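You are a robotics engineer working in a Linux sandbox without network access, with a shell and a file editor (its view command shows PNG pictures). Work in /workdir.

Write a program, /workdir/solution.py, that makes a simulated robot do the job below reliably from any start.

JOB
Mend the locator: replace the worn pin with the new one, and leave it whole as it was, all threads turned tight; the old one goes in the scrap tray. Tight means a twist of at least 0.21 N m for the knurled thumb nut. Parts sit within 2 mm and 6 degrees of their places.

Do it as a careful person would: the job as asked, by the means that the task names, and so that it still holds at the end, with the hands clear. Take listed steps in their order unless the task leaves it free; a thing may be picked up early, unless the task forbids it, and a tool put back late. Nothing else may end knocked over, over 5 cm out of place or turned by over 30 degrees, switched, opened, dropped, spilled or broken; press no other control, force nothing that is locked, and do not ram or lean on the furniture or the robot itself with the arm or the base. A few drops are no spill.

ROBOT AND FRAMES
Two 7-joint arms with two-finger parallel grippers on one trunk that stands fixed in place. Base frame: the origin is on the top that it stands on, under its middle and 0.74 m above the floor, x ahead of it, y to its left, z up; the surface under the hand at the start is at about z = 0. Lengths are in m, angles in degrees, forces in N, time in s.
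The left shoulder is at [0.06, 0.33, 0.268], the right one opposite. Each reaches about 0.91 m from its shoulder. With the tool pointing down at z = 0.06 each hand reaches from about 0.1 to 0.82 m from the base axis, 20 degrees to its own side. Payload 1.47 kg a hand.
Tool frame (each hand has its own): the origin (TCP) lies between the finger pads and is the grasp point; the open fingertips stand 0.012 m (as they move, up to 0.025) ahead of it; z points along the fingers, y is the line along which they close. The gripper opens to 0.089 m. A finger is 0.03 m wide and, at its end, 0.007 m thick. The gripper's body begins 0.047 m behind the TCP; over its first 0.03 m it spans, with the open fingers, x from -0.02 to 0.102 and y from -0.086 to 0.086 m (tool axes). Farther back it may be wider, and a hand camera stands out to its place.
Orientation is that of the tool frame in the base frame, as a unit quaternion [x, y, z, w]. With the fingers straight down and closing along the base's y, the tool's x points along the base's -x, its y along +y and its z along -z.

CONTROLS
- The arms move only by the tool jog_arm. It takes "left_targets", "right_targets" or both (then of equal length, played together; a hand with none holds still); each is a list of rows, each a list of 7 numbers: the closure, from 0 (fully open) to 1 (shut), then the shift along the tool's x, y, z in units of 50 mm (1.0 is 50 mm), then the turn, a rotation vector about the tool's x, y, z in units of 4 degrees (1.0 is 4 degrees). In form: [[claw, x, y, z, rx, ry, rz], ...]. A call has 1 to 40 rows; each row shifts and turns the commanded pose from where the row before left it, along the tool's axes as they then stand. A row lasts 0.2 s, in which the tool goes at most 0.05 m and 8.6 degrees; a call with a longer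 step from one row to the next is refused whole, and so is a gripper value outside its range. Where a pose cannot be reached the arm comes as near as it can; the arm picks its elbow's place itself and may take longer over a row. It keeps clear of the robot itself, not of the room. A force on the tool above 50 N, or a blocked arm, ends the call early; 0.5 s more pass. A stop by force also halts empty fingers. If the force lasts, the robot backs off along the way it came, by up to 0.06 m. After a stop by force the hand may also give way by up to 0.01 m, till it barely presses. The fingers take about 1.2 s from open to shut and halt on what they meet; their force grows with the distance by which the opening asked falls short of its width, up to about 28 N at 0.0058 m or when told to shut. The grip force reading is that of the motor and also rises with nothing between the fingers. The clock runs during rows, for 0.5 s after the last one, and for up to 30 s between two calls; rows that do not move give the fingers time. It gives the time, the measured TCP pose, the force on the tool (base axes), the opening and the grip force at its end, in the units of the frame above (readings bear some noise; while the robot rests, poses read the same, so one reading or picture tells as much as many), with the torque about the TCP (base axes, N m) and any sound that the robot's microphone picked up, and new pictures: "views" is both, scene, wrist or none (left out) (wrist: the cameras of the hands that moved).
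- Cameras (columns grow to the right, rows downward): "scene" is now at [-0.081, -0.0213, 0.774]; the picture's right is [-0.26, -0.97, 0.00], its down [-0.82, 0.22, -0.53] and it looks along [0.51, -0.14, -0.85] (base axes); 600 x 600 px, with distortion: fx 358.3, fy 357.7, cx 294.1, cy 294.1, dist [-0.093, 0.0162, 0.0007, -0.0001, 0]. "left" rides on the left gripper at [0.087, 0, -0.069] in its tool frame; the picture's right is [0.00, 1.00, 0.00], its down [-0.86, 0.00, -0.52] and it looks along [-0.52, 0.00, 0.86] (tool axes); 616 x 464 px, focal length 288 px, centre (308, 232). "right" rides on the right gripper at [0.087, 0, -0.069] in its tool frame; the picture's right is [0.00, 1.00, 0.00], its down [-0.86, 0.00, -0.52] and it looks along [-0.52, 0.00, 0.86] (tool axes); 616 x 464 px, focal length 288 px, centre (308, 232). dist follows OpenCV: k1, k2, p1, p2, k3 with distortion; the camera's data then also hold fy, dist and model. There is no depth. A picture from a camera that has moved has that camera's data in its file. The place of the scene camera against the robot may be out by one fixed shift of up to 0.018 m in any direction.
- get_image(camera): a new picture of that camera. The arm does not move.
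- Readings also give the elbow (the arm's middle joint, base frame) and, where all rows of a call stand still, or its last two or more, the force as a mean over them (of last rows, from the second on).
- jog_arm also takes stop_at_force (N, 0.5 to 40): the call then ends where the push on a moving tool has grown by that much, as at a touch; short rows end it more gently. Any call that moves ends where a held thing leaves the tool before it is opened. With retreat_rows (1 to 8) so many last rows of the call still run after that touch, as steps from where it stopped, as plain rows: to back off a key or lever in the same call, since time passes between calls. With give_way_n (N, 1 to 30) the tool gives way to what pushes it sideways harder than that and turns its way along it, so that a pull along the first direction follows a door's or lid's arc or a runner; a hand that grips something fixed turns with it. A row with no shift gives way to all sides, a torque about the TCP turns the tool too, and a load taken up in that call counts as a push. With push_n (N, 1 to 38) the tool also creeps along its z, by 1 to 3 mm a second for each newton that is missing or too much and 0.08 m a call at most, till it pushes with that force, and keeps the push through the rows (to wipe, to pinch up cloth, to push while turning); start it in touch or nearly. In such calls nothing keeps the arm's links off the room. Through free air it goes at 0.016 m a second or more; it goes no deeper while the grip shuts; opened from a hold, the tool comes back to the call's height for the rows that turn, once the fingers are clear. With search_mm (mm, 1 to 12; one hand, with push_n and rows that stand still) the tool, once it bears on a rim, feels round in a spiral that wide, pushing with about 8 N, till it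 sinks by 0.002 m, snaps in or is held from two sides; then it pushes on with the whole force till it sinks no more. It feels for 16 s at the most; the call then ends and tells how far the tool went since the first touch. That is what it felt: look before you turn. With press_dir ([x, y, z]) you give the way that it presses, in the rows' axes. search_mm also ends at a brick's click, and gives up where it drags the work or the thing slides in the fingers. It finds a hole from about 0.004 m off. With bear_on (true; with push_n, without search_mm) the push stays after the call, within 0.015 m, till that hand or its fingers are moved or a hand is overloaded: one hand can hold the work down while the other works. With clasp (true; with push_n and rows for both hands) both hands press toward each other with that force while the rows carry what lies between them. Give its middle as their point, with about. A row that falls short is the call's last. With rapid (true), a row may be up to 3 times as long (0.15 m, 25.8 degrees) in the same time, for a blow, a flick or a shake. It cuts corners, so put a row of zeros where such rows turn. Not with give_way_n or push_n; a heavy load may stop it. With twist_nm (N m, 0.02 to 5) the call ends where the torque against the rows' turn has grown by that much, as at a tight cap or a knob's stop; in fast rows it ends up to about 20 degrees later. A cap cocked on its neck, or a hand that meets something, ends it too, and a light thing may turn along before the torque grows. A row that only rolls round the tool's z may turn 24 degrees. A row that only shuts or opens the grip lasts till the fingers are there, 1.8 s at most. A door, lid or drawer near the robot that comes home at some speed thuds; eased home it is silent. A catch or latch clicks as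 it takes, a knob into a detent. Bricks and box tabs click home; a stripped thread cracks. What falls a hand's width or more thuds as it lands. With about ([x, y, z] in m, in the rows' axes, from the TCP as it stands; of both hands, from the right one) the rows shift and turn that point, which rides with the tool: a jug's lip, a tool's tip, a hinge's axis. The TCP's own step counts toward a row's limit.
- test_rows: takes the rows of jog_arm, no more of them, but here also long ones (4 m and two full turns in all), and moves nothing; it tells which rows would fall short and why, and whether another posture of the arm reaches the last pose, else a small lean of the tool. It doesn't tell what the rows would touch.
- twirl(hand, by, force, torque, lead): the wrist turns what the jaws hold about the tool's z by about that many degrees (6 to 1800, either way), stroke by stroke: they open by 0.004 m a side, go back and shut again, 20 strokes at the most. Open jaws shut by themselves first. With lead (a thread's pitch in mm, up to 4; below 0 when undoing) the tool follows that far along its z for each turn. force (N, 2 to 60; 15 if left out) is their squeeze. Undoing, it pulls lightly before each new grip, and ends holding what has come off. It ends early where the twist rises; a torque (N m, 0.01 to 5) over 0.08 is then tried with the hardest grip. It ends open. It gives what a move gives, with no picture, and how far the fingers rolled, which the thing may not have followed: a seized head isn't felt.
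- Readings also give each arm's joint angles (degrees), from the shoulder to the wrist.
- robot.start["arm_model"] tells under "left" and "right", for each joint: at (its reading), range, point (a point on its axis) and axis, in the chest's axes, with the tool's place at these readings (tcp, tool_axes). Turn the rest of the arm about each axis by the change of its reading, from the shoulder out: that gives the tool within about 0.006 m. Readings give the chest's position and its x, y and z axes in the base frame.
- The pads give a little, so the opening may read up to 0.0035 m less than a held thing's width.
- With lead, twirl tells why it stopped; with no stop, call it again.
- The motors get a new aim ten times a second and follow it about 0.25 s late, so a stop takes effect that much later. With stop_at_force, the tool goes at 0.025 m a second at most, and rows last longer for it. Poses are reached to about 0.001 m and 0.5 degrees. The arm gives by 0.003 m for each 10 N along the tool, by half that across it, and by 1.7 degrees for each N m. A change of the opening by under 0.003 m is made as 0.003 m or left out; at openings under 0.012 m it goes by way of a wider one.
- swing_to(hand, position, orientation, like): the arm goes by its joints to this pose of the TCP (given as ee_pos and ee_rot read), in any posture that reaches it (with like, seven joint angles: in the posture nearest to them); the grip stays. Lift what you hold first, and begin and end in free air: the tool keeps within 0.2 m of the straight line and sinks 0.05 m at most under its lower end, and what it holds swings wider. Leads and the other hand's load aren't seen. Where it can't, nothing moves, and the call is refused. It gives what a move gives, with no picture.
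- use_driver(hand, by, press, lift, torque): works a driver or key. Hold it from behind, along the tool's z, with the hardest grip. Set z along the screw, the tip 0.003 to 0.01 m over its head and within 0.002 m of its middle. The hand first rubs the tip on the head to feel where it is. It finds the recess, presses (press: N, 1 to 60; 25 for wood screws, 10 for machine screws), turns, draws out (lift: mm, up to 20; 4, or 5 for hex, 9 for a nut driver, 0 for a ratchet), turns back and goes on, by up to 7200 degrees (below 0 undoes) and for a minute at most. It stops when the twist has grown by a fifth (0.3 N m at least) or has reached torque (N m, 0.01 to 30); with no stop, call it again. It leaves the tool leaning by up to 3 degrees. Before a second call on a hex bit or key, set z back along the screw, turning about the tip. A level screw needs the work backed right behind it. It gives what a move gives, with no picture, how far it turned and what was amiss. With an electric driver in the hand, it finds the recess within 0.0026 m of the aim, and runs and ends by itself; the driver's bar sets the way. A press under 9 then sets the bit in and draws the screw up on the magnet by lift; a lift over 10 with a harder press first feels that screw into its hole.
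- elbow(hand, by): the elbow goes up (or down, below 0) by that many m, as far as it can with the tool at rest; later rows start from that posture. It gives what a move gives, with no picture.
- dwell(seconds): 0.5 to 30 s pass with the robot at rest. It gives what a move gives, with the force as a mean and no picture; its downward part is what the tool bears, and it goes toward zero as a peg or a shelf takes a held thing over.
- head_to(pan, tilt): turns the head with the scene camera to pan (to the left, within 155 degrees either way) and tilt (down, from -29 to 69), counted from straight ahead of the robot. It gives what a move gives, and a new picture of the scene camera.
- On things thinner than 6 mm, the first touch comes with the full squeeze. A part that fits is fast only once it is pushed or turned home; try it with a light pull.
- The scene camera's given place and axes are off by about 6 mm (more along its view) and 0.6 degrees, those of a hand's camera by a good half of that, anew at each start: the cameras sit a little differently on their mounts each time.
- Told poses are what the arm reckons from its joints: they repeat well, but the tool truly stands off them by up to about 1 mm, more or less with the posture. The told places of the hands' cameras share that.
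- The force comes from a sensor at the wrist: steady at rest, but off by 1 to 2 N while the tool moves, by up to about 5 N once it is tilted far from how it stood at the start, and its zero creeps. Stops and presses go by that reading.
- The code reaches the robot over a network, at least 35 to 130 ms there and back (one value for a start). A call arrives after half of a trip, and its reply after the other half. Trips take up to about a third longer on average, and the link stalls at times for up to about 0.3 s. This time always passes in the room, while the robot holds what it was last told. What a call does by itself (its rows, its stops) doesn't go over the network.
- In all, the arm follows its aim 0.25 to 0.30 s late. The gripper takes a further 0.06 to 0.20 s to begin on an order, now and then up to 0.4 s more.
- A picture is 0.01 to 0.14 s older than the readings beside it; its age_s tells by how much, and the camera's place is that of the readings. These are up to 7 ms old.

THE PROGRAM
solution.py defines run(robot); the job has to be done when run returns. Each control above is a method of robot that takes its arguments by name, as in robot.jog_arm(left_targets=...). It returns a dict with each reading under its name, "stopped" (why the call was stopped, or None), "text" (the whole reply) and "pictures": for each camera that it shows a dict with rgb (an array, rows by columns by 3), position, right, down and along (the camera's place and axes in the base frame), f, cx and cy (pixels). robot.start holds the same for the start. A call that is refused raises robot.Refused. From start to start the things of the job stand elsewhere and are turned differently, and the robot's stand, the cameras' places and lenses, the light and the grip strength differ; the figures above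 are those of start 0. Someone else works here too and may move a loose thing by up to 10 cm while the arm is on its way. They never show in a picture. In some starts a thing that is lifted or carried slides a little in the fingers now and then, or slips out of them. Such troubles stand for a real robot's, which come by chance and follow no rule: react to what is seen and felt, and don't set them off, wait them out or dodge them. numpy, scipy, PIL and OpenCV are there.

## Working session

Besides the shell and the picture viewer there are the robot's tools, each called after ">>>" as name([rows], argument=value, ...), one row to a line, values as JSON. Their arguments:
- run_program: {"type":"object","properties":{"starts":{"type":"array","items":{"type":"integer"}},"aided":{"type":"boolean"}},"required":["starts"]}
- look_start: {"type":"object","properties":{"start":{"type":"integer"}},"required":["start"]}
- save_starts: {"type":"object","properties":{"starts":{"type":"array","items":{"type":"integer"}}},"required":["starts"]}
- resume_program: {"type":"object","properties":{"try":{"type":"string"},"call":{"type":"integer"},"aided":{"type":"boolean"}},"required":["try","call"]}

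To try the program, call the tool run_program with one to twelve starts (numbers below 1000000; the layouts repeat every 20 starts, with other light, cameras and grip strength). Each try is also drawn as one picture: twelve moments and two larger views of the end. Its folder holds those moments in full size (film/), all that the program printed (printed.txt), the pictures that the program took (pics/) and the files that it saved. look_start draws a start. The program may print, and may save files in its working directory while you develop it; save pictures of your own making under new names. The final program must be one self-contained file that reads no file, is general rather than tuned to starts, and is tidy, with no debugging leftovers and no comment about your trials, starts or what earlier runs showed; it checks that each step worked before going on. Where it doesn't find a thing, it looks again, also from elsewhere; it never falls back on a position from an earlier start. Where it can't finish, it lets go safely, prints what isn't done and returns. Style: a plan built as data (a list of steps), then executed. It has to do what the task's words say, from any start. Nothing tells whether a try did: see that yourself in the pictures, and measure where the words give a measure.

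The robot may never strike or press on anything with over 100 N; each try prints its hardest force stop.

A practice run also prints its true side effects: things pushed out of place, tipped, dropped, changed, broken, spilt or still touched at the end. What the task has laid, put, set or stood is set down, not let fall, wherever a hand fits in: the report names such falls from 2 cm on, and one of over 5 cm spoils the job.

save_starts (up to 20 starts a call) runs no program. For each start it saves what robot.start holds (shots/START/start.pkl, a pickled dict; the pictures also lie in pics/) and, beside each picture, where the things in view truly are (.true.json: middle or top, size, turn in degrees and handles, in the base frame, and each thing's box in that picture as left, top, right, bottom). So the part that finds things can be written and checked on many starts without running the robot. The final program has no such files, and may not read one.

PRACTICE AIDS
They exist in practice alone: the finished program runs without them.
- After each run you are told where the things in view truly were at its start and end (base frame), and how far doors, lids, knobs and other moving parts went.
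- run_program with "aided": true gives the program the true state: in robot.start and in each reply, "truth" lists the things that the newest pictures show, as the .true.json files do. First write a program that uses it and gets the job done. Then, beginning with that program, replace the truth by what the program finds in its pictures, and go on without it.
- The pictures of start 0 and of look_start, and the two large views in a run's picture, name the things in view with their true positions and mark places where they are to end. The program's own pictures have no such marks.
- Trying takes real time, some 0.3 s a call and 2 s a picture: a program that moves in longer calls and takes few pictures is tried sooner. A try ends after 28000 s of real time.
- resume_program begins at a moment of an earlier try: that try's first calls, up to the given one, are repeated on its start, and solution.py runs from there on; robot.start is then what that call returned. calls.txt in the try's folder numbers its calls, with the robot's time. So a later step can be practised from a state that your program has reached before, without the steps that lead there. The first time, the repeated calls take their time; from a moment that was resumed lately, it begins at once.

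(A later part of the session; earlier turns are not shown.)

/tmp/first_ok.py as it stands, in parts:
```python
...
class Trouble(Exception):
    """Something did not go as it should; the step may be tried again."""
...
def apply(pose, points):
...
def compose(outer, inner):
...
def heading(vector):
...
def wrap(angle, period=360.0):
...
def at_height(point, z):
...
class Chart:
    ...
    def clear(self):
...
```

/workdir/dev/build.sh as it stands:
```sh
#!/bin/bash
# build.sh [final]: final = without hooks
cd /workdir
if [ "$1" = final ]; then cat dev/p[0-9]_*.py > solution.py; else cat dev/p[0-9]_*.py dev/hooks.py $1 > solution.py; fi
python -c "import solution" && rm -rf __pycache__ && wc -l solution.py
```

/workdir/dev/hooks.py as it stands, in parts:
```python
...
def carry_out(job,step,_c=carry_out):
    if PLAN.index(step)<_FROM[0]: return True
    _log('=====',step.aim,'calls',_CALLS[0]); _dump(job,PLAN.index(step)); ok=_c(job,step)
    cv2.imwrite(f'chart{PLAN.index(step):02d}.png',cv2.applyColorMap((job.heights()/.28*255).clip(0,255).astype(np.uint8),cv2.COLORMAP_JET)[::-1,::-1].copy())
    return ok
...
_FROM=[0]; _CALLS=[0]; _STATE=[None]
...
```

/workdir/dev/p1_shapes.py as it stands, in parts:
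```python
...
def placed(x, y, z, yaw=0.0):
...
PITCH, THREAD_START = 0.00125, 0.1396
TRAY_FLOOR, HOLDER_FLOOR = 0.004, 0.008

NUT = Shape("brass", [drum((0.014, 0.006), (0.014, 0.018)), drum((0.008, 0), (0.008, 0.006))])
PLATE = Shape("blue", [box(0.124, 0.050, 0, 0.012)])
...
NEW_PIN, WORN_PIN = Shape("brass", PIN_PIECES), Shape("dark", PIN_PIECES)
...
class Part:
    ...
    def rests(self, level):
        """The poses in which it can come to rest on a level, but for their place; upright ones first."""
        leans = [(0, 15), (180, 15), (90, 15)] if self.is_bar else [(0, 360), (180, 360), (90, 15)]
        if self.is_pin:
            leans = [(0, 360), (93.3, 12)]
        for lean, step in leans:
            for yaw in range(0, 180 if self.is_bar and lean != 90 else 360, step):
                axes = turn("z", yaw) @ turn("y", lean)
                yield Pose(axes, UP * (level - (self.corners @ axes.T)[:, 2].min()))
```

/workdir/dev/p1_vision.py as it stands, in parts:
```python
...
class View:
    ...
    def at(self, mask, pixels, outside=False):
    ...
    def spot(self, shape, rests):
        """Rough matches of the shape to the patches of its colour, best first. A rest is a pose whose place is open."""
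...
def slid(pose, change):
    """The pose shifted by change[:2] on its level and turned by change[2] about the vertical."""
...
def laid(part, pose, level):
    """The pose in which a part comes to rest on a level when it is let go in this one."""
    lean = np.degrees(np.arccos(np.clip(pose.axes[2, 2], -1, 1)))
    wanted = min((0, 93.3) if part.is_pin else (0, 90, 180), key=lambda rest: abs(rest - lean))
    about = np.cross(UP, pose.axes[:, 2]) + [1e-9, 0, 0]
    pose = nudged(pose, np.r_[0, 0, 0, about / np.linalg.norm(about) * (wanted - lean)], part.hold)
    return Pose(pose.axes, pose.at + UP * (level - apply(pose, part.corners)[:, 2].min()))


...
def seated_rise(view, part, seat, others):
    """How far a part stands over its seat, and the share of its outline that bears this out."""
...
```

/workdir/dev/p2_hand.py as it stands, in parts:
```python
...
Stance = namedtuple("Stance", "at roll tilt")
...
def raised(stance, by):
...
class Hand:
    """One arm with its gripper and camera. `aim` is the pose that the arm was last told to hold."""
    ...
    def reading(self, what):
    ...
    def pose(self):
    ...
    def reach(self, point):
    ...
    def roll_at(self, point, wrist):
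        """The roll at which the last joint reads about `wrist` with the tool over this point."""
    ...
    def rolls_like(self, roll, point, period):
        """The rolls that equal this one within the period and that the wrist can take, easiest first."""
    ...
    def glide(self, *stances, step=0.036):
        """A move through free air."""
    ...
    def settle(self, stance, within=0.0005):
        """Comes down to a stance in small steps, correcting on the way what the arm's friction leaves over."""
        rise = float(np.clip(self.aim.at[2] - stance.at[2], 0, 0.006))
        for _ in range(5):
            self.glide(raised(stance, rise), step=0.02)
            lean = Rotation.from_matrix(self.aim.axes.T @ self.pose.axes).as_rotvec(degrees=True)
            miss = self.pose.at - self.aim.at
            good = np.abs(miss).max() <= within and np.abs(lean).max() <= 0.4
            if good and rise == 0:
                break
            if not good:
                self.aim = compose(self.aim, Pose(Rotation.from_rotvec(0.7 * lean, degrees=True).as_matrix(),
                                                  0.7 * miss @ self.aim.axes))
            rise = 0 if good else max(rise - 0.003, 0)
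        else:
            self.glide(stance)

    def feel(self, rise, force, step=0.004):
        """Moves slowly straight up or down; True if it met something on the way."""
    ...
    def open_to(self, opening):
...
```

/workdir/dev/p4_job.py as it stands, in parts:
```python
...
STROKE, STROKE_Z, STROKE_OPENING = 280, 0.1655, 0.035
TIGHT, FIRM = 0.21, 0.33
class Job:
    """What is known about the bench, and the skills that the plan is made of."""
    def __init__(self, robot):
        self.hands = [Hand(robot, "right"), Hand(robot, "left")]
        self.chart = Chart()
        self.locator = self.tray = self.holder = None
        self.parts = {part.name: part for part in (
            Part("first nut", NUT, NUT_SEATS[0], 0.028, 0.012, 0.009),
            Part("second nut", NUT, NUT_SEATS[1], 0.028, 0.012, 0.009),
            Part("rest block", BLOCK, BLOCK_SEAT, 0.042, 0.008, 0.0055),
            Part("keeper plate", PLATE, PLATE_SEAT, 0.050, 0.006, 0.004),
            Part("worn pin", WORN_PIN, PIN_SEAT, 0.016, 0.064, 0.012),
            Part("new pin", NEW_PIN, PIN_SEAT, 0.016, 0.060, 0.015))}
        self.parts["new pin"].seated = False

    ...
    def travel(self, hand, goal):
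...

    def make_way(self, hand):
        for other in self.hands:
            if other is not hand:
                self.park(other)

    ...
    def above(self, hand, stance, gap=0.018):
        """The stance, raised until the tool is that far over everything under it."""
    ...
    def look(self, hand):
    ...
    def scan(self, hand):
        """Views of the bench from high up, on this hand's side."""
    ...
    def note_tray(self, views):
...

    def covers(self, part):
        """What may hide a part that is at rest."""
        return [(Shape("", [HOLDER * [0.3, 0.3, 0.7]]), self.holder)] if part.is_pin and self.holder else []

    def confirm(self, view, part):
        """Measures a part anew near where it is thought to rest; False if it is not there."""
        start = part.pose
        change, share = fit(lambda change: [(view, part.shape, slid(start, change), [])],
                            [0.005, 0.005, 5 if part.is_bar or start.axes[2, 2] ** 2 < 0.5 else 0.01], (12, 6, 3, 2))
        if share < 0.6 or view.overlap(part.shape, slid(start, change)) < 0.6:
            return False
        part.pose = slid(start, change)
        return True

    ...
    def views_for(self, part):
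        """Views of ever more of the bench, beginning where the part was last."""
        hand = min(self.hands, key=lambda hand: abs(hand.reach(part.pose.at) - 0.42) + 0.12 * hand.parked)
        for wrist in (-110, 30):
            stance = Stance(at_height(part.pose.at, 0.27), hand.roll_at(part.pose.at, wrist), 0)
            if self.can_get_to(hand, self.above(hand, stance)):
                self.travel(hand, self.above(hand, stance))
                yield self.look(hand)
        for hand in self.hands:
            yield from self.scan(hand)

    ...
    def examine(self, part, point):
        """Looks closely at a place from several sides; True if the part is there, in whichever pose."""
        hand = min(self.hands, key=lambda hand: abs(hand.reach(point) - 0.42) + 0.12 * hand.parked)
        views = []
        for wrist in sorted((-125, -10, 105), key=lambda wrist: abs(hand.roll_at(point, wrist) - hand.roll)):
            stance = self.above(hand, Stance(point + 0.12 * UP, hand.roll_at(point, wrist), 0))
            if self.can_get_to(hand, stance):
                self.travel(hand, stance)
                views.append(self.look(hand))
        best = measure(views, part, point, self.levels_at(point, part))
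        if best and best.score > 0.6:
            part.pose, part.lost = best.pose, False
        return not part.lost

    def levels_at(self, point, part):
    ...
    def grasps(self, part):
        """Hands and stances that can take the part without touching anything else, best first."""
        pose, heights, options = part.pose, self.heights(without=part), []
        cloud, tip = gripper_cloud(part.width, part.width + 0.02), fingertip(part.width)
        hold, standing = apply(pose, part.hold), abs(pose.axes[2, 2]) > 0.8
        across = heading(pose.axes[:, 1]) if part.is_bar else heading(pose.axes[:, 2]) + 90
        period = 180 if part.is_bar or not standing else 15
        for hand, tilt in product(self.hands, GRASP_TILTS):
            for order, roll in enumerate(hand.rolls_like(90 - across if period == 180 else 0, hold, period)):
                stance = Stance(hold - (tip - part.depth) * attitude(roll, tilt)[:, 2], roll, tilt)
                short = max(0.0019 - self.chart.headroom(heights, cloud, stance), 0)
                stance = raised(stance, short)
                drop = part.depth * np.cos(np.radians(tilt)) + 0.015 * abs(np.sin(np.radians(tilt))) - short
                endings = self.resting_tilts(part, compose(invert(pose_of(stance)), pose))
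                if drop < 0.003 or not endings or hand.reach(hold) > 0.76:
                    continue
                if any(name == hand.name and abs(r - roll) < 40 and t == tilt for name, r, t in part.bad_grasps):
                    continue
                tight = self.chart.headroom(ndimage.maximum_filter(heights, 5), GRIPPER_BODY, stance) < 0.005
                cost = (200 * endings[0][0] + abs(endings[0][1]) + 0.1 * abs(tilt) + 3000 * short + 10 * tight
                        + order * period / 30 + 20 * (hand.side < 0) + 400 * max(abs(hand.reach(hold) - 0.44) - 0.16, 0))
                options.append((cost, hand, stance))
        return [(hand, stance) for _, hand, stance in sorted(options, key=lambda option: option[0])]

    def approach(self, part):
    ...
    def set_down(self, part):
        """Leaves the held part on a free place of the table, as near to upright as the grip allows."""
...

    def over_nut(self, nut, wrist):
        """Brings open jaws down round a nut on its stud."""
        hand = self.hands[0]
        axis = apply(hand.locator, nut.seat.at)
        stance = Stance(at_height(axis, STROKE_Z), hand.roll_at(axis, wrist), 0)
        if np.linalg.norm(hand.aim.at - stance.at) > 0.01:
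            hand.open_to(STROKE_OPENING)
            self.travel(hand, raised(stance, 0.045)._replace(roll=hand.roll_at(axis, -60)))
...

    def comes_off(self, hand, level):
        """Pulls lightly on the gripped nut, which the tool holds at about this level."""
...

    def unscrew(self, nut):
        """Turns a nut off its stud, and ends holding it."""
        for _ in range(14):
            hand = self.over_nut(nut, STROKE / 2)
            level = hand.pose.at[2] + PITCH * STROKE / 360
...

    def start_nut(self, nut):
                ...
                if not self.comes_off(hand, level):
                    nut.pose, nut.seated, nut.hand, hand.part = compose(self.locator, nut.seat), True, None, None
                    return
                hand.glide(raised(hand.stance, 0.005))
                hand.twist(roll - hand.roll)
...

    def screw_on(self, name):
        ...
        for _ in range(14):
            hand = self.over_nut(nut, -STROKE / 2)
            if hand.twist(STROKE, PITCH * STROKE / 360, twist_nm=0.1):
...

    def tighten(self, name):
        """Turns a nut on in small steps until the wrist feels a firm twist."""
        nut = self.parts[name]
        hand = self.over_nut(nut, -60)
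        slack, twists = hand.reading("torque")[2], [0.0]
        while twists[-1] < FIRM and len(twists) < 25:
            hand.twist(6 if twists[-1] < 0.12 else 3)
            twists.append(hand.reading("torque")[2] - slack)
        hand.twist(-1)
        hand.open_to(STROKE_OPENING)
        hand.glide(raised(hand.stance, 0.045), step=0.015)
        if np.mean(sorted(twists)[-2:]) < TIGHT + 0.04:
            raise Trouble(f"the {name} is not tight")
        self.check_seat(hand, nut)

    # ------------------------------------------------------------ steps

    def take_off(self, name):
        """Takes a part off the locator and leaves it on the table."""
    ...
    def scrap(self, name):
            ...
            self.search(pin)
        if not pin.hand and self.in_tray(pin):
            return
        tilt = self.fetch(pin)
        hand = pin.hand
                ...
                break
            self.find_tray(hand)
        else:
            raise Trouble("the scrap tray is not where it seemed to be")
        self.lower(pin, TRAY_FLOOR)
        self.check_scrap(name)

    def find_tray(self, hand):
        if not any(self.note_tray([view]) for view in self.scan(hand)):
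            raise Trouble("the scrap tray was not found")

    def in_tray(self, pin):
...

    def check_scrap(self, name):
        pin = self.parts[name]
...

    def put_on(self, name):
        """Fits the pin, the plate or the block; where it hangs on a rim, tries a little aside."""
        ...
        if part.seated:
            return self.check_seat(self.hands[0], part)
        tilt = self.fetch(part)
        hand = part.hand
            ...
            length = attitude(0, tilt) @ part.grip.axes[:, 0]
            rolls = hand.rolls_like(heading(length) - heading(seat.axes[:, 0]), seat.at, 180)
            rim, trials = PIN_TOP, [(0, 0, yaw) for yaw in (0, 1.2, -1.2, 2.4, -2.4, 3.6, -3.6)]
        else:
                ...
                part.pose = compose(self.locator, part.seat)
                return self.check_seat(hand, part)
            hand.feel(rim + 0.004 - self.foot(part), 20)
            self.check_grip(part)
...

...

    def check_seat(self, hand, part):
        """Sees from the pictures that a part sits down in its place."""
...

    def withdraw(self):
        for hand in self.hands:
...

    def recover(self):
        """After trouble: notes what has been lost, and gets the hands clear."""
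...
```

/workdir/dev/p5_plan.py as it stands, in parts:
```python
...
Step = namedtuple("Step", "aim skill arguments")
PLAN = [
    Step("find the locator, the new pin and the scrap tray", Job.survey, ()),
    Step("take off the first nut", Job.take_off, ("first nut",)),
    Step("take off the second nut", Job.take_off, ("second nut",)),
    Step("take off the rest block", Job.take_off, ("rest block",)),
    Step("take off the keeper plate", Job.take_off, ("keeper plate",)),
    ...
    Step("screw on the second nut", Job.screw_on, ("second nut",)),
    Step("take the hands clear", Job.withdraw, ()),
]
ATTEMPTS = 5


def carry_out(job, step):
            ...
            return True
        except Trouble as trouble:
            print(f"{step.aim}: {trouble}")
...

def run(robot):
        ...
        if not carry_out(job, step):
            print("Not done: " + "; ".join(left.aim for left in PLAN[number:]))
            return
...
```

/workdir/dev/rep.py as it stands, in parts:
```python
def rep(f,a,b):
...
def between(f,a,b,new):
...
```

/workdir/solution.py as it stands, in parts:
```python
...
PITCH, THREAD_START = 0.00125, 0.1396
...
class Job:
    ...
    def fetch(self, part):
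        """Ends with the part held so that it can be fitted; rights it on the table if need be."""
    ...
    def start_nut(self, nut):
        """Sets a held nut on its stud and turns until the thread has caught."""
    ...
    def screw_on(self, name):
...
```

```bash
cd /workdir; sed -n 1,108p runs/015_start1/moves.txt | cut -c1-170 | sed 's/ q(.*)//'; ls runs/015_start1 | head -50
```

```text
[0] ===== lay the worn pin in the scrap tray calls 226
[398] open_to<approach<take r (297.5 -118.2 50.7) r44.9 t0.3 F(-0.2 -0.1 -0.4) T0.03 w35.5  
[402] travel<approach<take r (331.1 57.8 215.2) r59.8 t-44.7 F(-0.5 0.0 -0.3) T0.06 w35.5  
[402] settle<take<fetch r (331.1 57.5 215.5) r59.8 t-44.7 F(-0.5 -0.1 0.0) T0.06 w35.5  
[403] settle<take<fetch r (331.1 57.5 215.4) r60.3 t-44.8 F(-0.8 -0.1 -0.3) T0.09 w35.5  
[404] settle<take<fetch r (330.9 58.4 215.6) r60.0 t-45.0 F(-0.4 -0.3 0.1) T0.06 w35.5  
[407] feel<take<fetch r (330.3 58.4 152.3) r60.1 t-44.9 F(-0.3 0.0 -0.1) T0.04 w35.5  
[408] settle<take<fetch r (330.2 58.3 152.7) r60.1 t-44.9 F(-0.4 -0.1 0.1) T0.05 w35.5  
[410] open_to<take<fetch r (330.2 58.3 152.7) r60.1 t-44.9 F(-0.5 -0.1 0.0) T0.05 w15.2  
[412] feel<take<fetch r (330.0 58.2 196.4) r60.1 t-44.9 F(-0.5 0.0 -1.5) T0.05 w15.2  
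[412] VIEW 1 check_grip<take<fetch
[412] HELD worn pin 0.74 d(-0.3 0.0 -0.2) hold(-0.1 0.0 13.3) lean-44.8 ERR(-0.2 -0.0 0.0) yaw0.2 ttilt0
[418] travel<scrap r (443.2 -262.7 73.1) r74.4 t45.1 F(0.5 -0.1 -0.9) T0.10 w15.2  
[418] VIEW 2 scrap
[418] VIEW 3 check_grip<lower<scrap
[418] HELD worn pin 0.74 d(-0.2 0.0 0.3) hold(-0.3 0.0 13.6) lean-44.9 ERR(0.6 -0.3 0.2) yaw-0.2 ttilt90
[422] feel<lower<scrap r (443.1 -262.9 32.4) r74.4 t45.0 F(0.8 -0.1 0.5) T0.08 w15.2:  
[423] open_to<let_go<lower r (443.0 -262.8 32.4) r74.4 t45.0 F(0.2 -0.1 0.1) T0.08 w31.5  
[424] let_go<lower<scrap r (442.6 -262.9 76.4) r74.4 t44.9 F(0.1 -0.1 -0.1) T0.06 w31.5  
[427] travel<check_scrap<scrap r (437.3 -241.7 160.4) r96.6 t-0.1 F(0.1 0.1 0.0) T0.03 w31.5  
[427] VIEW 4 check_scrap<scrap
[427] TRAY True (433.9 -243.2 -0.0) yaw106.2 up(0.00 0.00 1.00)
[427] ===== fit the new pin calls 246
[432] park<make_way<can_get_to r (281.3 -480.4 361.0) r114.5 t-0.2 F(0.1 0.1 -0.3) T0.03 w31.5  
[434] open_to<approach<take l (279.9 479.6 359.7) r-114.2 t-0.1 F(-0.2 -0.3 0.0) T0.02 w35.5  
[438] travel<approach<take l (391.6 252.9 139.9) r-105.2 t-0.2 F(-0.5 0.1 0.4) T0.03 w35.5  
[438] VIEW 5 approach<take<fetch
[438] CONFIRM new pin True ov0.81 sh0.72 d(-1.2 -1.9 0.0) (390.3 250.3 8.0) yaw-0.0 up(0.00 0.00 1.00) ERR(0.3 0.3 0.0) yaw90.0 ttilt0
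[439] settle<take<fetch l (390.4 250.9 139.7) r-105.2 t-0.2 F(-0.6 -0.1 0.2) T0.02 w35.5  
[440] settle<take<fetch l (390.7 251.0 140.8) r-104.7 t-0.1 F(-0.4 -0.2 0.5) T0.02 w35.5  
[443] feel<take<fetch l (390.7 250.7 78.0) r-104.7 t-0.2 F(-0.5 -0.6 0.8) T0.02 w35.5  
[444] settle<take<fetch l (390.8 250.6 78.2) r-104.7 t-0.1 F(-0.6 -0.5 0.7) T0.02 w35.5  
[446] open_to<take<fetch l (390.8 250.6 78.2) r-104.7 t-0.1 F(-0.5 -0.5 0.9) T0.02 w15.2  
[446] VIEW 6 note_grip<take<fetch
[446] HELD new pin 0.52 d(-0.3 0.0 0.0) hold(-0.1 0.0 10.2) lean-0.0 ERR(0.8 0.8 -0.0) yaw-89.9 ttilt0
[448] feel<take<fetch l (390.3 250.5 116.6) r-104.7 t-0.1 F(-0.1 0.0 -0.4) T0.02 w15.2  
[448] VIEW 7 check_grip<take<fetch
[448] HELD new pin 0.64 d(-0.0 0.0 0.1) hold(-0.2 0.0 10.3) lean0.1 ERR(0.3 0.7 -0.7) yaw-89.9 ttilt0
[452] travel<put_on l (335.5 50.2 185.8) r-89.9 t-0.0 F(-0.4 -0.2 -1.0) T0.03 w15.2  
[452] VIEW 8 check_grip<put_on
[452] HELD new pin 0.69 d(-0.0 0.0 -0.1) hold(-0.2 0.0 10.2) lean0.2 ERR(0.6 0.5 0.6) yaw-89.8 ttilt0
[453] settle<put_on l (334.9 50.0 182.8) r-89.9 t-0.0 F(-0.4 -0.3 -0.5) T0.02 w15.2  
[454] settle<put_on l (336.0 50.3 180.2) r-89.9 t-0.0 F(-0.5 -0.1 -0.4) T0.01 w15.2  
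[455] settle<put_on l (335.7 51.1 176.6) r-89.9 t-0.1 F(-0.2 0.0 -0.7) T0.02 w15.2  
[455] settle<put_on l (335.6 50.6 177.7) r-89.8 t0.6 F(-0.6 -0.3 -0.9) T0.03 w15.2  
[458] feel<slide_home<put_on l (335.2 49.9 149.2) r-89.8 t0.6 F(-0.5 -0.2 0.8) T0.03 w15.2: th 
[459] open_to<let_go<put_on l (335.2 49.9 149.1) r-89.8 t0.6 F(-0.4 -0.3 0.6) T0.03 w31.5  
[461] let_go<put_on l (335.3 49.8 212.6) r-89.8 t0.6 F(0.4 -0.5 0.6) T0.02 w31.5  
[461] VIEW 9 check_seat<put_on
[461] SEAT new pin rise-1.0 sh0.68 ERR(0.5 0.4 0.0) yaw15.0 ttilt0
[461] ===== fit the keeper plate calls 270
[465] park<make_way<can_get_to l (279.0 479.7 361.0) r-114.3 t-0.3 F(-0.3 -0.1 0.8) T0.02 w31.5  
[467] open_to<approach<take r (281.5 -480.2 360.8) r114.4 t-0.2 F(-0.1 0.3 -0.3) T0.02 w69.5  
[472] travel<approach<take r (297.7 -118.6 48.1) r45.0 t0.0 F(0.0 -0.2 0.1) T0.02 w69.5  
[472] VIEW 10 approach<take<fetch
[472] CONFIRM keeper plate True ov0.95 sh1.00 d(0.2 -0.3 0.0) (297.1 -118.3 0.0) yaw135.1 up(0.00 0.00 1.00) ERR(0.1 -0.3 0.0) yaw0.1 ttilt0
[473] settle<take<fetch r (297.7 -118.7 48.2) r45.0 t0.1 F(0.0 0.0 -0.1) T0.03 w69.5  
[474] settle<take<fetch r (297.8 -118.6 48.2) r45.0 t0.1 F(-0.2 -0.1 -0.1) T0.02 w69.5  
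[475] settle<take<fetch r (296.7 -119.2 48.3) r45.0 t0.3 F(-0.2 -0.3 -0.1) T0.02 w69.5  
[476] settle<take<fetch r (296.2 -118.1 48.2) r45.0 t-0.3 F(-0.2 0.1 0.1) T0.02 w69.5  
[477] settle<take<fetch r (297.3 -117.5 49.4) r45.0 t-0.3 F(0.2 0.2 -0.2) T0.02 w69.5  
[477] settle<take<fetch r (297.7 -118.7 48.0) r44.5 t0.4 F(0.0 0.0 -0.4) T0.03 w69.5  
[479] feel<take<fetch r (297.6 -118.4 24.4) r44.5 t0.3 F(0.1 0.1 -0.1) T0.03 w69.5  
[480] settle<take<fetch r (297.7 -118.4 24.6) r44.5 t0.4 F(-0.1 0.2 -0.1) T0.03 w69.5  
[481] settle<take<fetch r (296.8 -118.6 24.4) r45.0 t-0.3 F(0.1 0.2 0.1) T0.02 w69.5  
[483] open_to<take<fetch r (296.8 -118.5 24.4) r45.0 t-0.3 F(-0.6 0.4 0.6) T0.05 w50.0  
[484] feel<take<fetch r (296.3 -118.2 42.7) r45.0 t-0.2 F(-0.3 0.2 -2.1) T0.02 w50.0  
[484] VIEW 11 check_grip<take<fetch
[484] HELD keeper plate 1.00 d(0.1 0.0 0.2) hold(0.1 0.0 18.6) lean-0.2 ERR(0.3 -0.2 0.1) yaw0.1 ttilt0
[488] travel<put_on r (335.4 50.5 205.0) r90.2 t-0.2 F(0.0 0.0 -2.3) T0.02 w50.0  
[488] VIEW 12 check_grip<put_on
[488] HELD keeper plate 1.00 d(0.0 0.0 0.2) hold(0.1 0.0 18.8) lean-0.3 ERR(0.4 0.6 0.2) yaw-0.0 ttilt0
[489] settle<put_on r (335.4 50.0 202.2) r90.2 t-0.2 F(0.0 0.2 -1.9) T0.02 w50.0  
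[490] settle<put_on r (335.1 50.0 199.6) r90.0 t-0.2 F(-0.2 0.0 -1.9) T0.02 w50.0  
[491] settle<put_on r (335.1 50.5 195.8) r90.0 t-0.2 F(-0.2 -0.2 -1.5) T0.02 w50.0  
[492] settle<put_on r (335.0 50.4 196.6) r89.5 t-0.6 F(0.2 0.0 -2.0) T0.02 w50.0  
[493] settle<put_on r (335.1 50.3 197.3) r90.0 t-0.2 F(-0.2 -0.1 -1.9) T0.02 w50.0  
[497] feel<slide_home<put_on r (335.6 50.0 128.7) r90.0 t-0.2 F(-0.1 0.3 -2.1) T0.03 w50.0:  
[499] open_to<let_go<put_on r (335.7 50.1 128.8) r90.0 t-0.2 F(0.1 0.1 0.1) T0.02 w65.5  
[500] let_go<put_on r (334.7 49.4 153.5) r90.0 t-0.1 F(-0.1 0.0 0.0) T0.01 w65.5  
[500] VIEW 13 check_seat<put_on
[500] SEAT keeper plate rise-0.4 sh0.96 ERR(-0.8 0.2 0.0) yaw0.1 ttilt0
[500] ===== fit the rest block calls 299
[502] open_to<approach<take r (334.8 49.5 153.4) r90.0 t-0.1 F(0.0 -0.1 -0.2) T0.01 w61.6  
[507] travel<approach<take r (499.6 -484.0 54.4) r90.5 t0.1 F(-0.2 0.0 -0.1) T0.02 w61.6  
[507] VIEW 14 approach<take<fetch
[507] CONFIRM rest block True ov0.82 sh0.81 d(0.3 -0.1 0.0) (501.2 -482.9 0.0) yaw89.7 up(-0.00 0.00 1.00) ERR(0.2 1.1 0.0) yaw-0.3 ttilt0
[508] settle<take<fetch r (500.7 -483.5 54.5) r90.3 t0.1 F(0.1 0.2 0.0) T0.02 w61.6  
[510] feel<take<fetch r (500.2 -483.7 26.1) r90.5 t0.1 F(-0.1 -0.1 -0.3) T0.03 w61.6  
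[510] settle<take<fetch r (500.3 -483.6 26.4) r90.5 t0.1 F(0.2 0.0 0.0) T0.03 w61.6  
[511] settle<take<fetch r (501.3 -483.2 26.4) r90.5 t0.1 F(0.0 0.1 -0.1) T0.03 w61.6  
[513] open_to<take<fetch r (501.2 -483.3 26.4) r90.3 t0.1 F(-1.6 0.2 1.3) T-0.02 w42.0  
[515] feel<take<fetch r (501.2 -482.4 44.3) r90.3 t0.1 F(-0.2 0.0 -5.9) T0.02 w42.0  
[515] VIEW 15 check_grip<take<fetch
[515] HELD rest block 0.66 d(-0.0 0.0 -0.4) hold(0.3 0.0 18.0) lean0.1 ERR(0.3 1.0 0.3) yaw-0.4 ttilt0
[522] travel<put_on r (335.1 49.8 207.8) r89.8 t0.0 F(-0.2 0.0 -5.7) T0.01 w42.0  
[522] VIEW 16 check_grip<put_on
[522] HELD rest block 0.65 d(-0.1 0.0 0.0) hold(0.3 0.0 18.1) lean0.1 ERR(0.1 1.1 0.7) yaw0.2 ttilt0
[523] settle<put_on r (335.5 49.2 204.8) r89.9 t0.0 F(-0.2 -0.1 -5.8) T0.02 w42.0  
[524] settle<put_on r (334.9 50.2 200.5) r89.9 t0.0 F(-0.1 0.2 -5.8) T0.02 w42.0  
[525] settle<put_on r (335.0 49.7 198.8) r89.9 t0.0 F(-0.2 -0.2 -5.8) T0.02 w42.0  
[525] settle<put_on r (335.0 49.5 197.8) r89.9 t0.0 F(-0.2 0.0 -5.7) T0.02 w42.0  
[529] feel<slide_home<put_on r (335.4 50.2 144.7) r89.9 t0.0 F(-0.1 -0.1 -5.5) T0.02 w42.0:  
[530] feel<slide_home<put_on r (335.3 50.4 144.8) r89.8 t-0.3 F(-0.2 -0.2 -5.3) T0.02 w42.0: t 
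[532] open_to<let_go<put_on r (335.3 50.3 144.9) r89.8 t0.2 F(-0.2 0.0 0.0) T0.02 w58.0  
[533] let_go<put_on r (335.1 49.6 180.2) r89.8 t0.2 F(0.2 0.0 -0.1) T0.01 w58.0  
[533] VIEW 17 check_seat<put_on
[533] SEAT rest block rise1.2 sh0.62 ERR(-0.8 0.2 0.0) yaw0.1 ttilt0
calls.txt
chart05.png
chart06.png
chart07.png
chart08.png
chart09.png
chart10.png
chart11.png
film
film.png
moves.txt
pics
printed.txt
solution.py
state05.b64
state06.b64
state07.b64
state08.b64
state09.b64
state10.b64
state11.b64
v001.png
v002.png
v003.png
v004.png
v005.png
v006.png
v007.png
v008.png
v009.png
v010.png
v011.png
v012.png
v013.png
v014.png
v015.png
v016.png
v017.png
v018.png
v019.png
v020.png
v021.png
v022.png
v023.png
v024.png
v025.png
v026.png
v027.png
views.jsonl
```

```bash
cd /workdir; awk '/===== take off the rest block/,/===== lay/' runs/014_start1/moves.txt | cut -c1-170 | sed 's/ q(.*)//' | grep -v "settle<"; grep -n "stop_at_force" runs/015_start1/calls.txt | head -20; sed -n 315,322p runs/015_start1/calls.txt | cut -c1-400
```

```text
[343] ===== take off the rest block calls 192
[344] open_to<approach<take r (367.2 -491.5 60.0) r53.0 t-0.3 F(0.0 0.3 -0.1) T0.02 w61.9  
[349] travel<approach<take r (336.1 50.8 172.6) r89.9 t0.2 F(0.0 -0.3 -0.4) T0.03 w61.9  
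[353] feel<take<take_off r (335.6 50.1 142.4) r89.9 t0.2 F(0.1 0.0 0.2) T0.03 w61.6  
[356] open_to<take<take_off r (335.3 50.3 142.8) r89.9 t0.2 F(-0.5 -0.5 1.2) T0.03 w42.0  
[359] feel<take<take_off r (335.7 49.9 214.9) r89.9 t0.2 F(0.0 -0.1 -6.0) T0.03 w42.0  
[359] VIEW 27 check_grip<take<take_off
[359] HELD rest block 0.83 d(-0.1 0.0 -0.2) hold(-0.2 0.0 18.6) lean0.1 ERR(-0.3 -0.2 0.3) yaw0.1 ttilt0
[366] travel<set_down<take_off r (501.0 -483.4 41.8) r90.2 t0.1 F(-0.1 0.2 -5.9) T0.02 w42.0  
[366] VIEW 28 check_grip<lower<set_down
[366] HELD rest block 0.69 d(-0.0 0.0 -0.0) hold(-0.2 0.0 18.5) lean0.1 ERR(0.1 0.5 0.3) yaw-0.2 ttilt0
[368] feel<lower<set_down r (500.9 -483.4 26.8) r90.3 t0.1 F(-0.4 -0.1 -5.5) T0.03 w42.0: t 
[369] open_to<let_go<lower r (501.2 -483.5 26.8) r90.2 t0.1 F(0.1 0.1 -0.2) T0.03 w58.0  
[370] let_go<lower<set_down r (500.8 -483.8 61.7) r90.2 t-0.1 F(-0.1 -0.2 -0.4) T0.03 w58.0  
[370] VIEW 29 set_down<take_off
[370] CONFIRM rest block True ov0.82 sh0.78 d(-0.1 0.7 0.0) (500.9 -482.8 0.0) yaw89.7 up(-0.00 0.00 1.00) ERR(-0.1 1.2 0.0) yaw-0.3 ttilt0
[370] ===== take off the keeper plate calls 209
[372] open_to<approach<take r (501.3 -483.6 61.8) r90.2 t-0.1 F(0.1 0.0 -0.1) T0.03 w69.9  
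[377] travel<approach<take r (333.8 49.8 152.5) r89.8 t0.1 F(0.0 0.0 0.0) T0.03 w69.9  
[380] feel<take<take_off r (334.7 50.0 128.5) r89.8 t0.0 F(0.2 0.1 0.0) T0.03 w69.9  
[383] open_to<take<take_off r (334.9 50.1 128.9) r89.9 t0.1 F(-0.1 -0.4 -0.2) T0.04 w50.0  
[387] feel<take<take_off r (335.0 49.7 212.3) r89.9 t0.1 F(0.0 0.2 -2.1) T0.03 w50.0  
[387] VIEW 30 check_grip<take<take_off
[387] HELD keeper plate 1.00 d(-0.1 0.0 -0.0) hold(0.1 0.0 18.9) lean-0.1 ERR(0.0 -0.2 0.4) yaw0.2 ttilt0
[391] travel<set_down<take_off r (297.1 -118.5 39.9) r44.9 t-0.3 F(-0.1 0.0 -2.0) T0.03 w50.0  
[391] VIEW 31 check_grip<lower<set_down
[391] HELD keeper plate 1.00 d(0.0 0.0 -0.2) hold(0.1 0.0 18.7) lean0.1 ERR(0.1 -0.5 0.2) yaw0.1 ttilt0
[393] feel<lower<set_down r (296.6 -118.0 24.8) r44.9 t-0.3 F(-0.3 -0.2 -1.7) T0.03 w50.0: t 
[395] open_to<let_go<lower r (297.1 -118.2 25.1) r44.9 t-0.2 F(-0.2 0.1 0.2) T0.03 w65.5  
[396] let_go<lower<set_down r (297.2 -118.1 50.9) r44.9 t0.3 F(-0.1 0.2 -0.5) T0.03 w65.5  
[396] VIEW 32 set_down<take_off
[396] CONFIRM keeper plate True ov0.95 sh1.00 d(0.4 0.0 0.0) (297.0 -118.0 0.0) yaw135.1 up(0.00 0.00 1.00) ERR(-0.0 -0.0 0.0) yaw0.1 ttilt0
[396] ===== lay the worn pin in the scrap tray calls 226
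315 523.7 s jog_arm
316 524.6 s jog_arm
317 525.4 s jog_arm
318 529.2 s jog_arm
319 530.5 s jog_arm
320 531.8 s jog_arm
321 533.0 s jog_arm
322 533.2 s get_image
```

```bash
cd /workdir; cat dev/rep.py; cat > /tmp/e1.py <<'EOF'
exec(open('/workdir/dev/rep.py').read())
J='/workdir/dev/p4_job.py'
rep('/workdir/dev/p2_hand.py','np.abs(lean).max() <= 0.4','np.abs(lean).max() <= 800 * within')
rep('/workdir/dev/p1_shapes.py','''        leans = [(0, 15), (180, 15), (90, 15)] if self.is_bar else [(0, 360), (180, 360), (90, 15)]
        if self.is_pin:
            leans = [(0, 360), (93.3, 12)]
        for lean, step in leans:
            for yaw in range(0, 180 if self.is_bar and lean != 90 else 360, step):
''','''        leans = (0, PIN_LEAN) if self.is_pin else (0, 90) if self.shape is PLATE else (0, 180, 90)
        for lean in leans:
            for yaw in range(0, 360 if lean % 180 else 180 if self.is_bar else 1, 12):
''')
rep('/workdir/dev/p1_shapes.py','TRAY_FLOOR, HOLDER_FLOOR = 0.004, 0.008\n','TRAY_FLOOR, HOLDER_FLOOR = 0.004, 0.008\nPIN_LEAN = 93.3   # of a pin that lies on its collar and its body\n')
rep('/workdir/dev/p1_vision.py','(0, 93.3) if part.is_pin','(0, PIN_LEAN) if part.is_pin')
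between(J,'    def covers(self, part):','    def confirm(self, view, part):','')
rep(J,'''    def make_way(self, hand):''','''    def hand_for(self, point):
        """The hand that is best placed to work at a point; the one already at work is preferred."""
        return min(self.hands, key=lambda hand: abs(hand.reach(point) - 0.42) + 0.15 * hand.parked)

    def make_way(self, hand):''')
rep(J,'hand = min(self.hands, key=lambda hand: abs(hand.reach(part.pose.at) - 0.42) + 0.12 * hand.parked)','hand = self.hand_for(part.pose.at)')
rep(J,'''        hand = min(self.hands, key=lambda hand: abs(hand.reach(point) - 0.42) + 0.12 * hand.parked)
        views = []
''','''        hand, views = self.hand_for(point), []
''')
rep(J,'''        if best and best.score > 0.6:
            part.pose, part.lost = best.pose, False
        return not part.lost
''','''        if not best or best.score < 0.6:
            return False
        end_for_end = part.is_bar and abs(best.pose.axes[2, 2]) > 0.8 and best.pose.axes[:, 0] @ part.pose.axes[:, 0] < 0
        part.pose, part.lost = slid(best.pose, [0, 0, 180 * end_for_end]), False
        if part.shape is NEW_PIN and part.pose.axes[2, 2] > 0.9 and part.pose.at[2] == HOLDER_FLOOR:
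            self.holder = placed(*part.pose.at[:2], 0)
        return True
''')
rep(J,'''                        + order * period / 30 + 20 * (hand.side < 0) + 400 * max(abs(hand.reach(hold) - 0.44) - 0.16, 0))
                options.append((cost, hand, stance))
        return [(hand, stance) for _, hand, stance in sorted(options, key=lambda option: option[0])]
''','''                        + order * period / 30 + 15 * (part.is_bar and self.is_back_to_front(part, hand, roll))
                        + 20 * (hand.side < 0) + 400 * max(abs(hand.reach(hold) - 0.44) - 0.16, 0))
                options.append((cost, hand, stance))
        return [(hand, stance) for _, hand, stance in sorted(options, key=lambda option: option[0])]

    def is_back_to_front(self, part, hand, roll):
        """Whether a bar so taken needs the more awkward roll to go on the locator the way round that it was."""
        easy = hand.rolls_like(-heading(self.locator.axes[:, 0]), self.locator.at, 180)[0]
        return abs(wrap(roll + heading(part.pose.axes[:, 0]) - heading(self.locator.axes[:, 0]) - easy)) > 90
''')
between(J,'    def over_nut(self, nut, wrist):','    def comes_off(self, hand, level):','''    def grip_nut(self, nut, wrist):
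        """Grips a nut on its stud; gives the hand, and the twist that its wrist read with the jaws still open."""
        hand = self.hand_for(self.locator.at)
        axis = apply(hand.locator, nut.seat.at)
        stance = Stance(at_height(axis, STROKE_Z), hand.roll_at(axis, wrist), 0)
        hand.open_to(STROKE_OPENING)
        if np.linalg.norm(hand.aim.at - stance.at) > 0.01:
            self.travel(hand, raised(stance, 0.045)._replace(roll=hand.roll_at(axis, -60)))
            hand.twist(stance.roll - hand.roll)
            hand.settle(raised(stance, 0.025))
            if hand.feel(-0.025, 5):
                raise Trouble(f"the fingers met something on their way to the {nut.name}")
        else:
            hand.twist(stance.roll - hand.roll)
        hand.settle(stance, 0.0008)
        idle = hand.reading("torque")[2]
        hand.open_to(0)
        if abs(hand.opening - nut.width + 0.001) > 0.004:
            raise Trouble(f"the fingers did not close on the {nut.name}")
        return hand, idle

''')
rep(J,'hand = self.over_nut(nut, STROKE / 2)','hand, _ = self.grip_nut(nut, STROKE / 2)')
rep(J,'hand = self.over_nut(nut, -STROKE / 2)','hand, _ = self.grip_nut(nut, -STROKE / 2)')
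rep(J,'''nut.hand, hand.part = compose(self.locator, nut.seat), True, None, None
                    return
''','''nut.hand, hand.part = compose(self.locator, nut.seat), True, None, None
                    return hand.open_to(STROKE_OPENING)
''')
between(J,'    def tighten(self, name):','    # ------------------------------------------------------------ steps','''    def tighten(self, name):
        """Turns a nut on in small steps until the wrist, at rest, feels a firm twist; less will do if the jaws slip."""
        nut = self.parts[name]
        (hand, idle), twist = self.grip_nut(nut, -70), 0.0
        for wanted in [FIRM] * 22 + [TIGHT + 0.05] * 14:
            hand.twist(5 if twist < 0.12 else 3)
            twist = hand.reading("torque")[2] - idle
            if twist >= wanted:
                break
        hand.open_to(STROKE_OPENING)
        hand.glide(raised(hand.stance, 0.045), step=0.015)
        if twist < wanted:
            raise Trouble(f"the {name} is not tight")
        if self.rise(hand, nut) > 0.002:
            self.unscrew(nut)
            raise Trouble(f"the {name} jammed before it was down")

''')
rep(J,'''            return self.check_seat(self.hands[0], part)
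''','''            return self.check_seat(part)
''')
rep(J,'''                return self.check_seat(hand, part)
''','''                return self.check_seat(part)
''')
rep(J,'''            rolls = hand.rolls_like(heading(length) - heading(seat.axes[:, 0]), seat.at, 180)
''','''            rolls = [roll for half in (0, 180) for roll in
                     hand.rolls_like(half + heading(length) - heading(seat.axes[:, 0]), seat.at, 360)]
''')
between(J,'    def check_seat(self, hand, part):','    def withdraw(self):','''    def rise(self, hand, part):
        """How far a part on the locator stands over its seat; looks again from other sides if it is not seen well."""
        seat = compose(hand.locator, part.seat)
        others = [(other.shape, compose(hand.locator, other.seat)) for other in self.parts.values()
                  if other.seated and other is not part]
        rises = []
        for wrist in (None, -120, -20, 80):
            if wrist or np.linalg.norm((hand.aim.at - seat.at)[:2]) > 0.05:
                self.travel(hand, Stance(at_height(seat.at, 0.21), hand.roll_at(seat.at, wrist or -70), 0))
            rise, share = seated_rise(self.look(hand), part, seat, others)
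            if share > 0.4:
                if abs(rise) < 0.002:
                    return rise
                rises.append(rise)
        if not rises:
            raise Trouble(f"the {part.name} is not seen on the locator")
        return np.median(rises)

    def check_seat(self, part):
        if abs(self.rise(self.hand_for(self.locator.at), part)) > 0.002:
            raise Trouble(f"the {part.name} does not sit down in its place")

''')
rep(J,'''        if not pin.hand and self.in_tray(pin):
            return
''','''        if not pin.hand and self.in_tray(pin):
            return self.check_scrap(pin)
''')
rep(J,'''            self.find_tray(hand)
        else:''','''            self.find_tray(hand, view)
        else:''')
rep(J,'''        self.check_scrap(name)

    def find_tray(self, hand):
        if not any(self.note_tray([view]) for view in self.scan(hand)):
''','''        self.check_scrap(pin)

    def find_tray(self, hand, view):
        if not self.note_tray([view]) and not any(self.note_tray([view]) for view in self.scan(hand)):
''')
between(J,'    def check_scrap(self, name):','    def put_on(self, name):','''    def check_scrap(self, pin):
        hand = self.hand_for(self.tray.at)
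        self.travel(hand, self.above(hand, Stance(at_height(self.tray.at, 0.16), hand.roll_at(self.tray.at, -70), 0)))
        view = self.look(hand)
        self.find_tray(hand, view)
        for match in view.spot(pin.shape, list(pin.rests(TRAY_FLOOR))):
            pin.pose = match.pose
            if match.score > 0.5 and self.in_tray(pin):
                return
        pin.lost, pin.pose = True, placed(*self.tray.at)
        raise Trouble(f"the {pin.name} is not seen in the tray")

''')
rep(J,'''    def recover(self):''','''    def give_up(self):
        """Leaves on the table whatever is still held, and takes the hands clear."""
        self.recover()
        for hand in self.hands:
            if hand.part:
                self.set_down(hand.part)
        self.withdraw()

    def recover(self):''')
P='/workdir/dev/p5_plan.py'
rep(P,'''    Step("take the hands clear"''','''    Step("make sure that the first nut is still tight", Job.screw_on, ("first nut",)),
    Step("make sure that the worn pin still lies in the tray", Job.scrap, ("worn pin",)),
    Step("take the hands clear"''')
rep(P,'ATTEMPTS = 5\n','GIVE_UP = Step("let go safely", Job.give_up, ())\nATTEMPTS = 6\n')
rep(P,'except Trouble as trouble:','except (Trouble, job.robot.Refused) as trouble:')
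rep(P,'''            print("Not done: "''','''            carry_out(job, GIVE_UP)
            print("Not done: "''')
rep(J,'''        self.hands = [Hand(robot, "right"), Hand(robot, "left")]
''','''        self.robot, self.hands = robot, [Hand(robot, "right"), Hand(robot, "left")]
''')
H='/workdir/dev/hooks.py'
rep(H,"    if PLAN.index(step)<_FROM[0]: return True\n","    if step not in PLAN: return _c(job,step)\n    if PLAN.index(step)<_FROM[0]: return True\n")
EOF
python /tmp/e1.py; grep -n "def screw_on" -A12 dev/p4_job.py
```

```text
def rep(f,a,b):
    f='/workdir/dev/'+f; s=open(f).read(); assert s.count(a)==1,(f,s.count(a),a[:60]); open(f,'w').write(s.replace(a,b))
def between(f,a,b,new):
    f='/workdir/dev/'+f; s=open(f).read(); assert s.count(a)==1,(f,s.count(a),a[:60]); i=s.index(a); j=s.index(b,i+1) if b else len(s); open(f,'w').write(s[:i]+new+s[j:])
484:    def screw_on(self, name):
485-        nut = self.parts[name]
486-        if not nut.seated:
487-            self.fetch(nut)
488-            self.start_nut(nut)
489-        for _ in range(14):
490-            hand = self.over_nut(nut, -STROKE / 2)
491-            if hand.twist(STROKE, PITCH * STROKE / 360, twist_nm=0.1):
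492-                return self.tighten(name)
493-        raise Trouble(f"the {name} does not draw tight")
494-
495-    def tighten(self, name):
496-        """Turns a nut on in small steps until the wrist feels a firm twist."""Traceback (most recent call last):
  File "/tmp/e1.py", line 3, in <module>
    rep('/workdir/dev/p2_hand.py','np.abs(lean).max() <= 0.4','np.abs(lean).max() <= 800 * within')
    ~~~^^^^^^^^^^^^^^^^^^^^^^^^^^^^^^^^^^^^^^^^^^^^^^^^^^^^^^^^^^^^^^^^^^^^^^^^^^^^^^^^^^^^^^^^^^^^
  File "<string>", line 2, in rep
FileNotFoundError: [Errno 2] No such file or directory: '/workdir/dev//workdir/dev/p2_hand.py'
```

```bash
cd /workdir; sed -i "s#'/workdir/dev/p#'p#g; s#'/workdir/dev/hooks#'hooks#" /tmp/e1.py; cat >> /tmp/e1.py <<'EOF'
between(J,'    def screw_on(self, name):','        (hand, idle), twist =','''    def run_down(self, nut):
        """Turns a nut down its stud, stroke by stroke, until the twist rises."""
        for _ in range(14):
            hand, _ = self.grip_nut(nut, -STROKE / 2)
            if hand.twist(STROKE, PITCH * STROKE / 360, twist_nm=0.1):
                return
        raise Trouble(f"the {nut.name} does not draw tight")

    def tighten(self, nut):
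        """Turns a nut on in small steps until the wrist, at rest, feels a firm twist; less will do if the jaws slip."""
''')
rep(J,'''            raise Trouble(f"the {name} is not tight")
''','''            raise Trouble(f"the {nut.name} is not tight")
''')
rep(J,'''f"the {name} jammed before it was down")
''','''f"the {nut.name} jammed before it was down")
''')
rep(J,'''    def rise(self, hand, part):''','''    def screw_on(self, name):
        """Screws a nut on and tightens it; one that has been tightened before is only tried again."""
        nut = self.parts[name]
        if not nut.seated:
            self.fetch(nut)
            self.start_nut(nut)
        if nut not in self.tightened:
            self.run_down(nut)
        self.tightened.discard(nut)
        self.tighten(nut)
        self.tightened.add(nut)

    def rise(self, hand, part):''')
rep(J,'''        self.locator = self.tray = self.holder = None
''','''        self.locator = self.tray = self.holder = None
        self.tightened = set()
''')
EOF
python /tmp/e1.py && dev/build.sh && cp solution.py /tmp/s_hooks.py
```

```text
1463 solution.py
```

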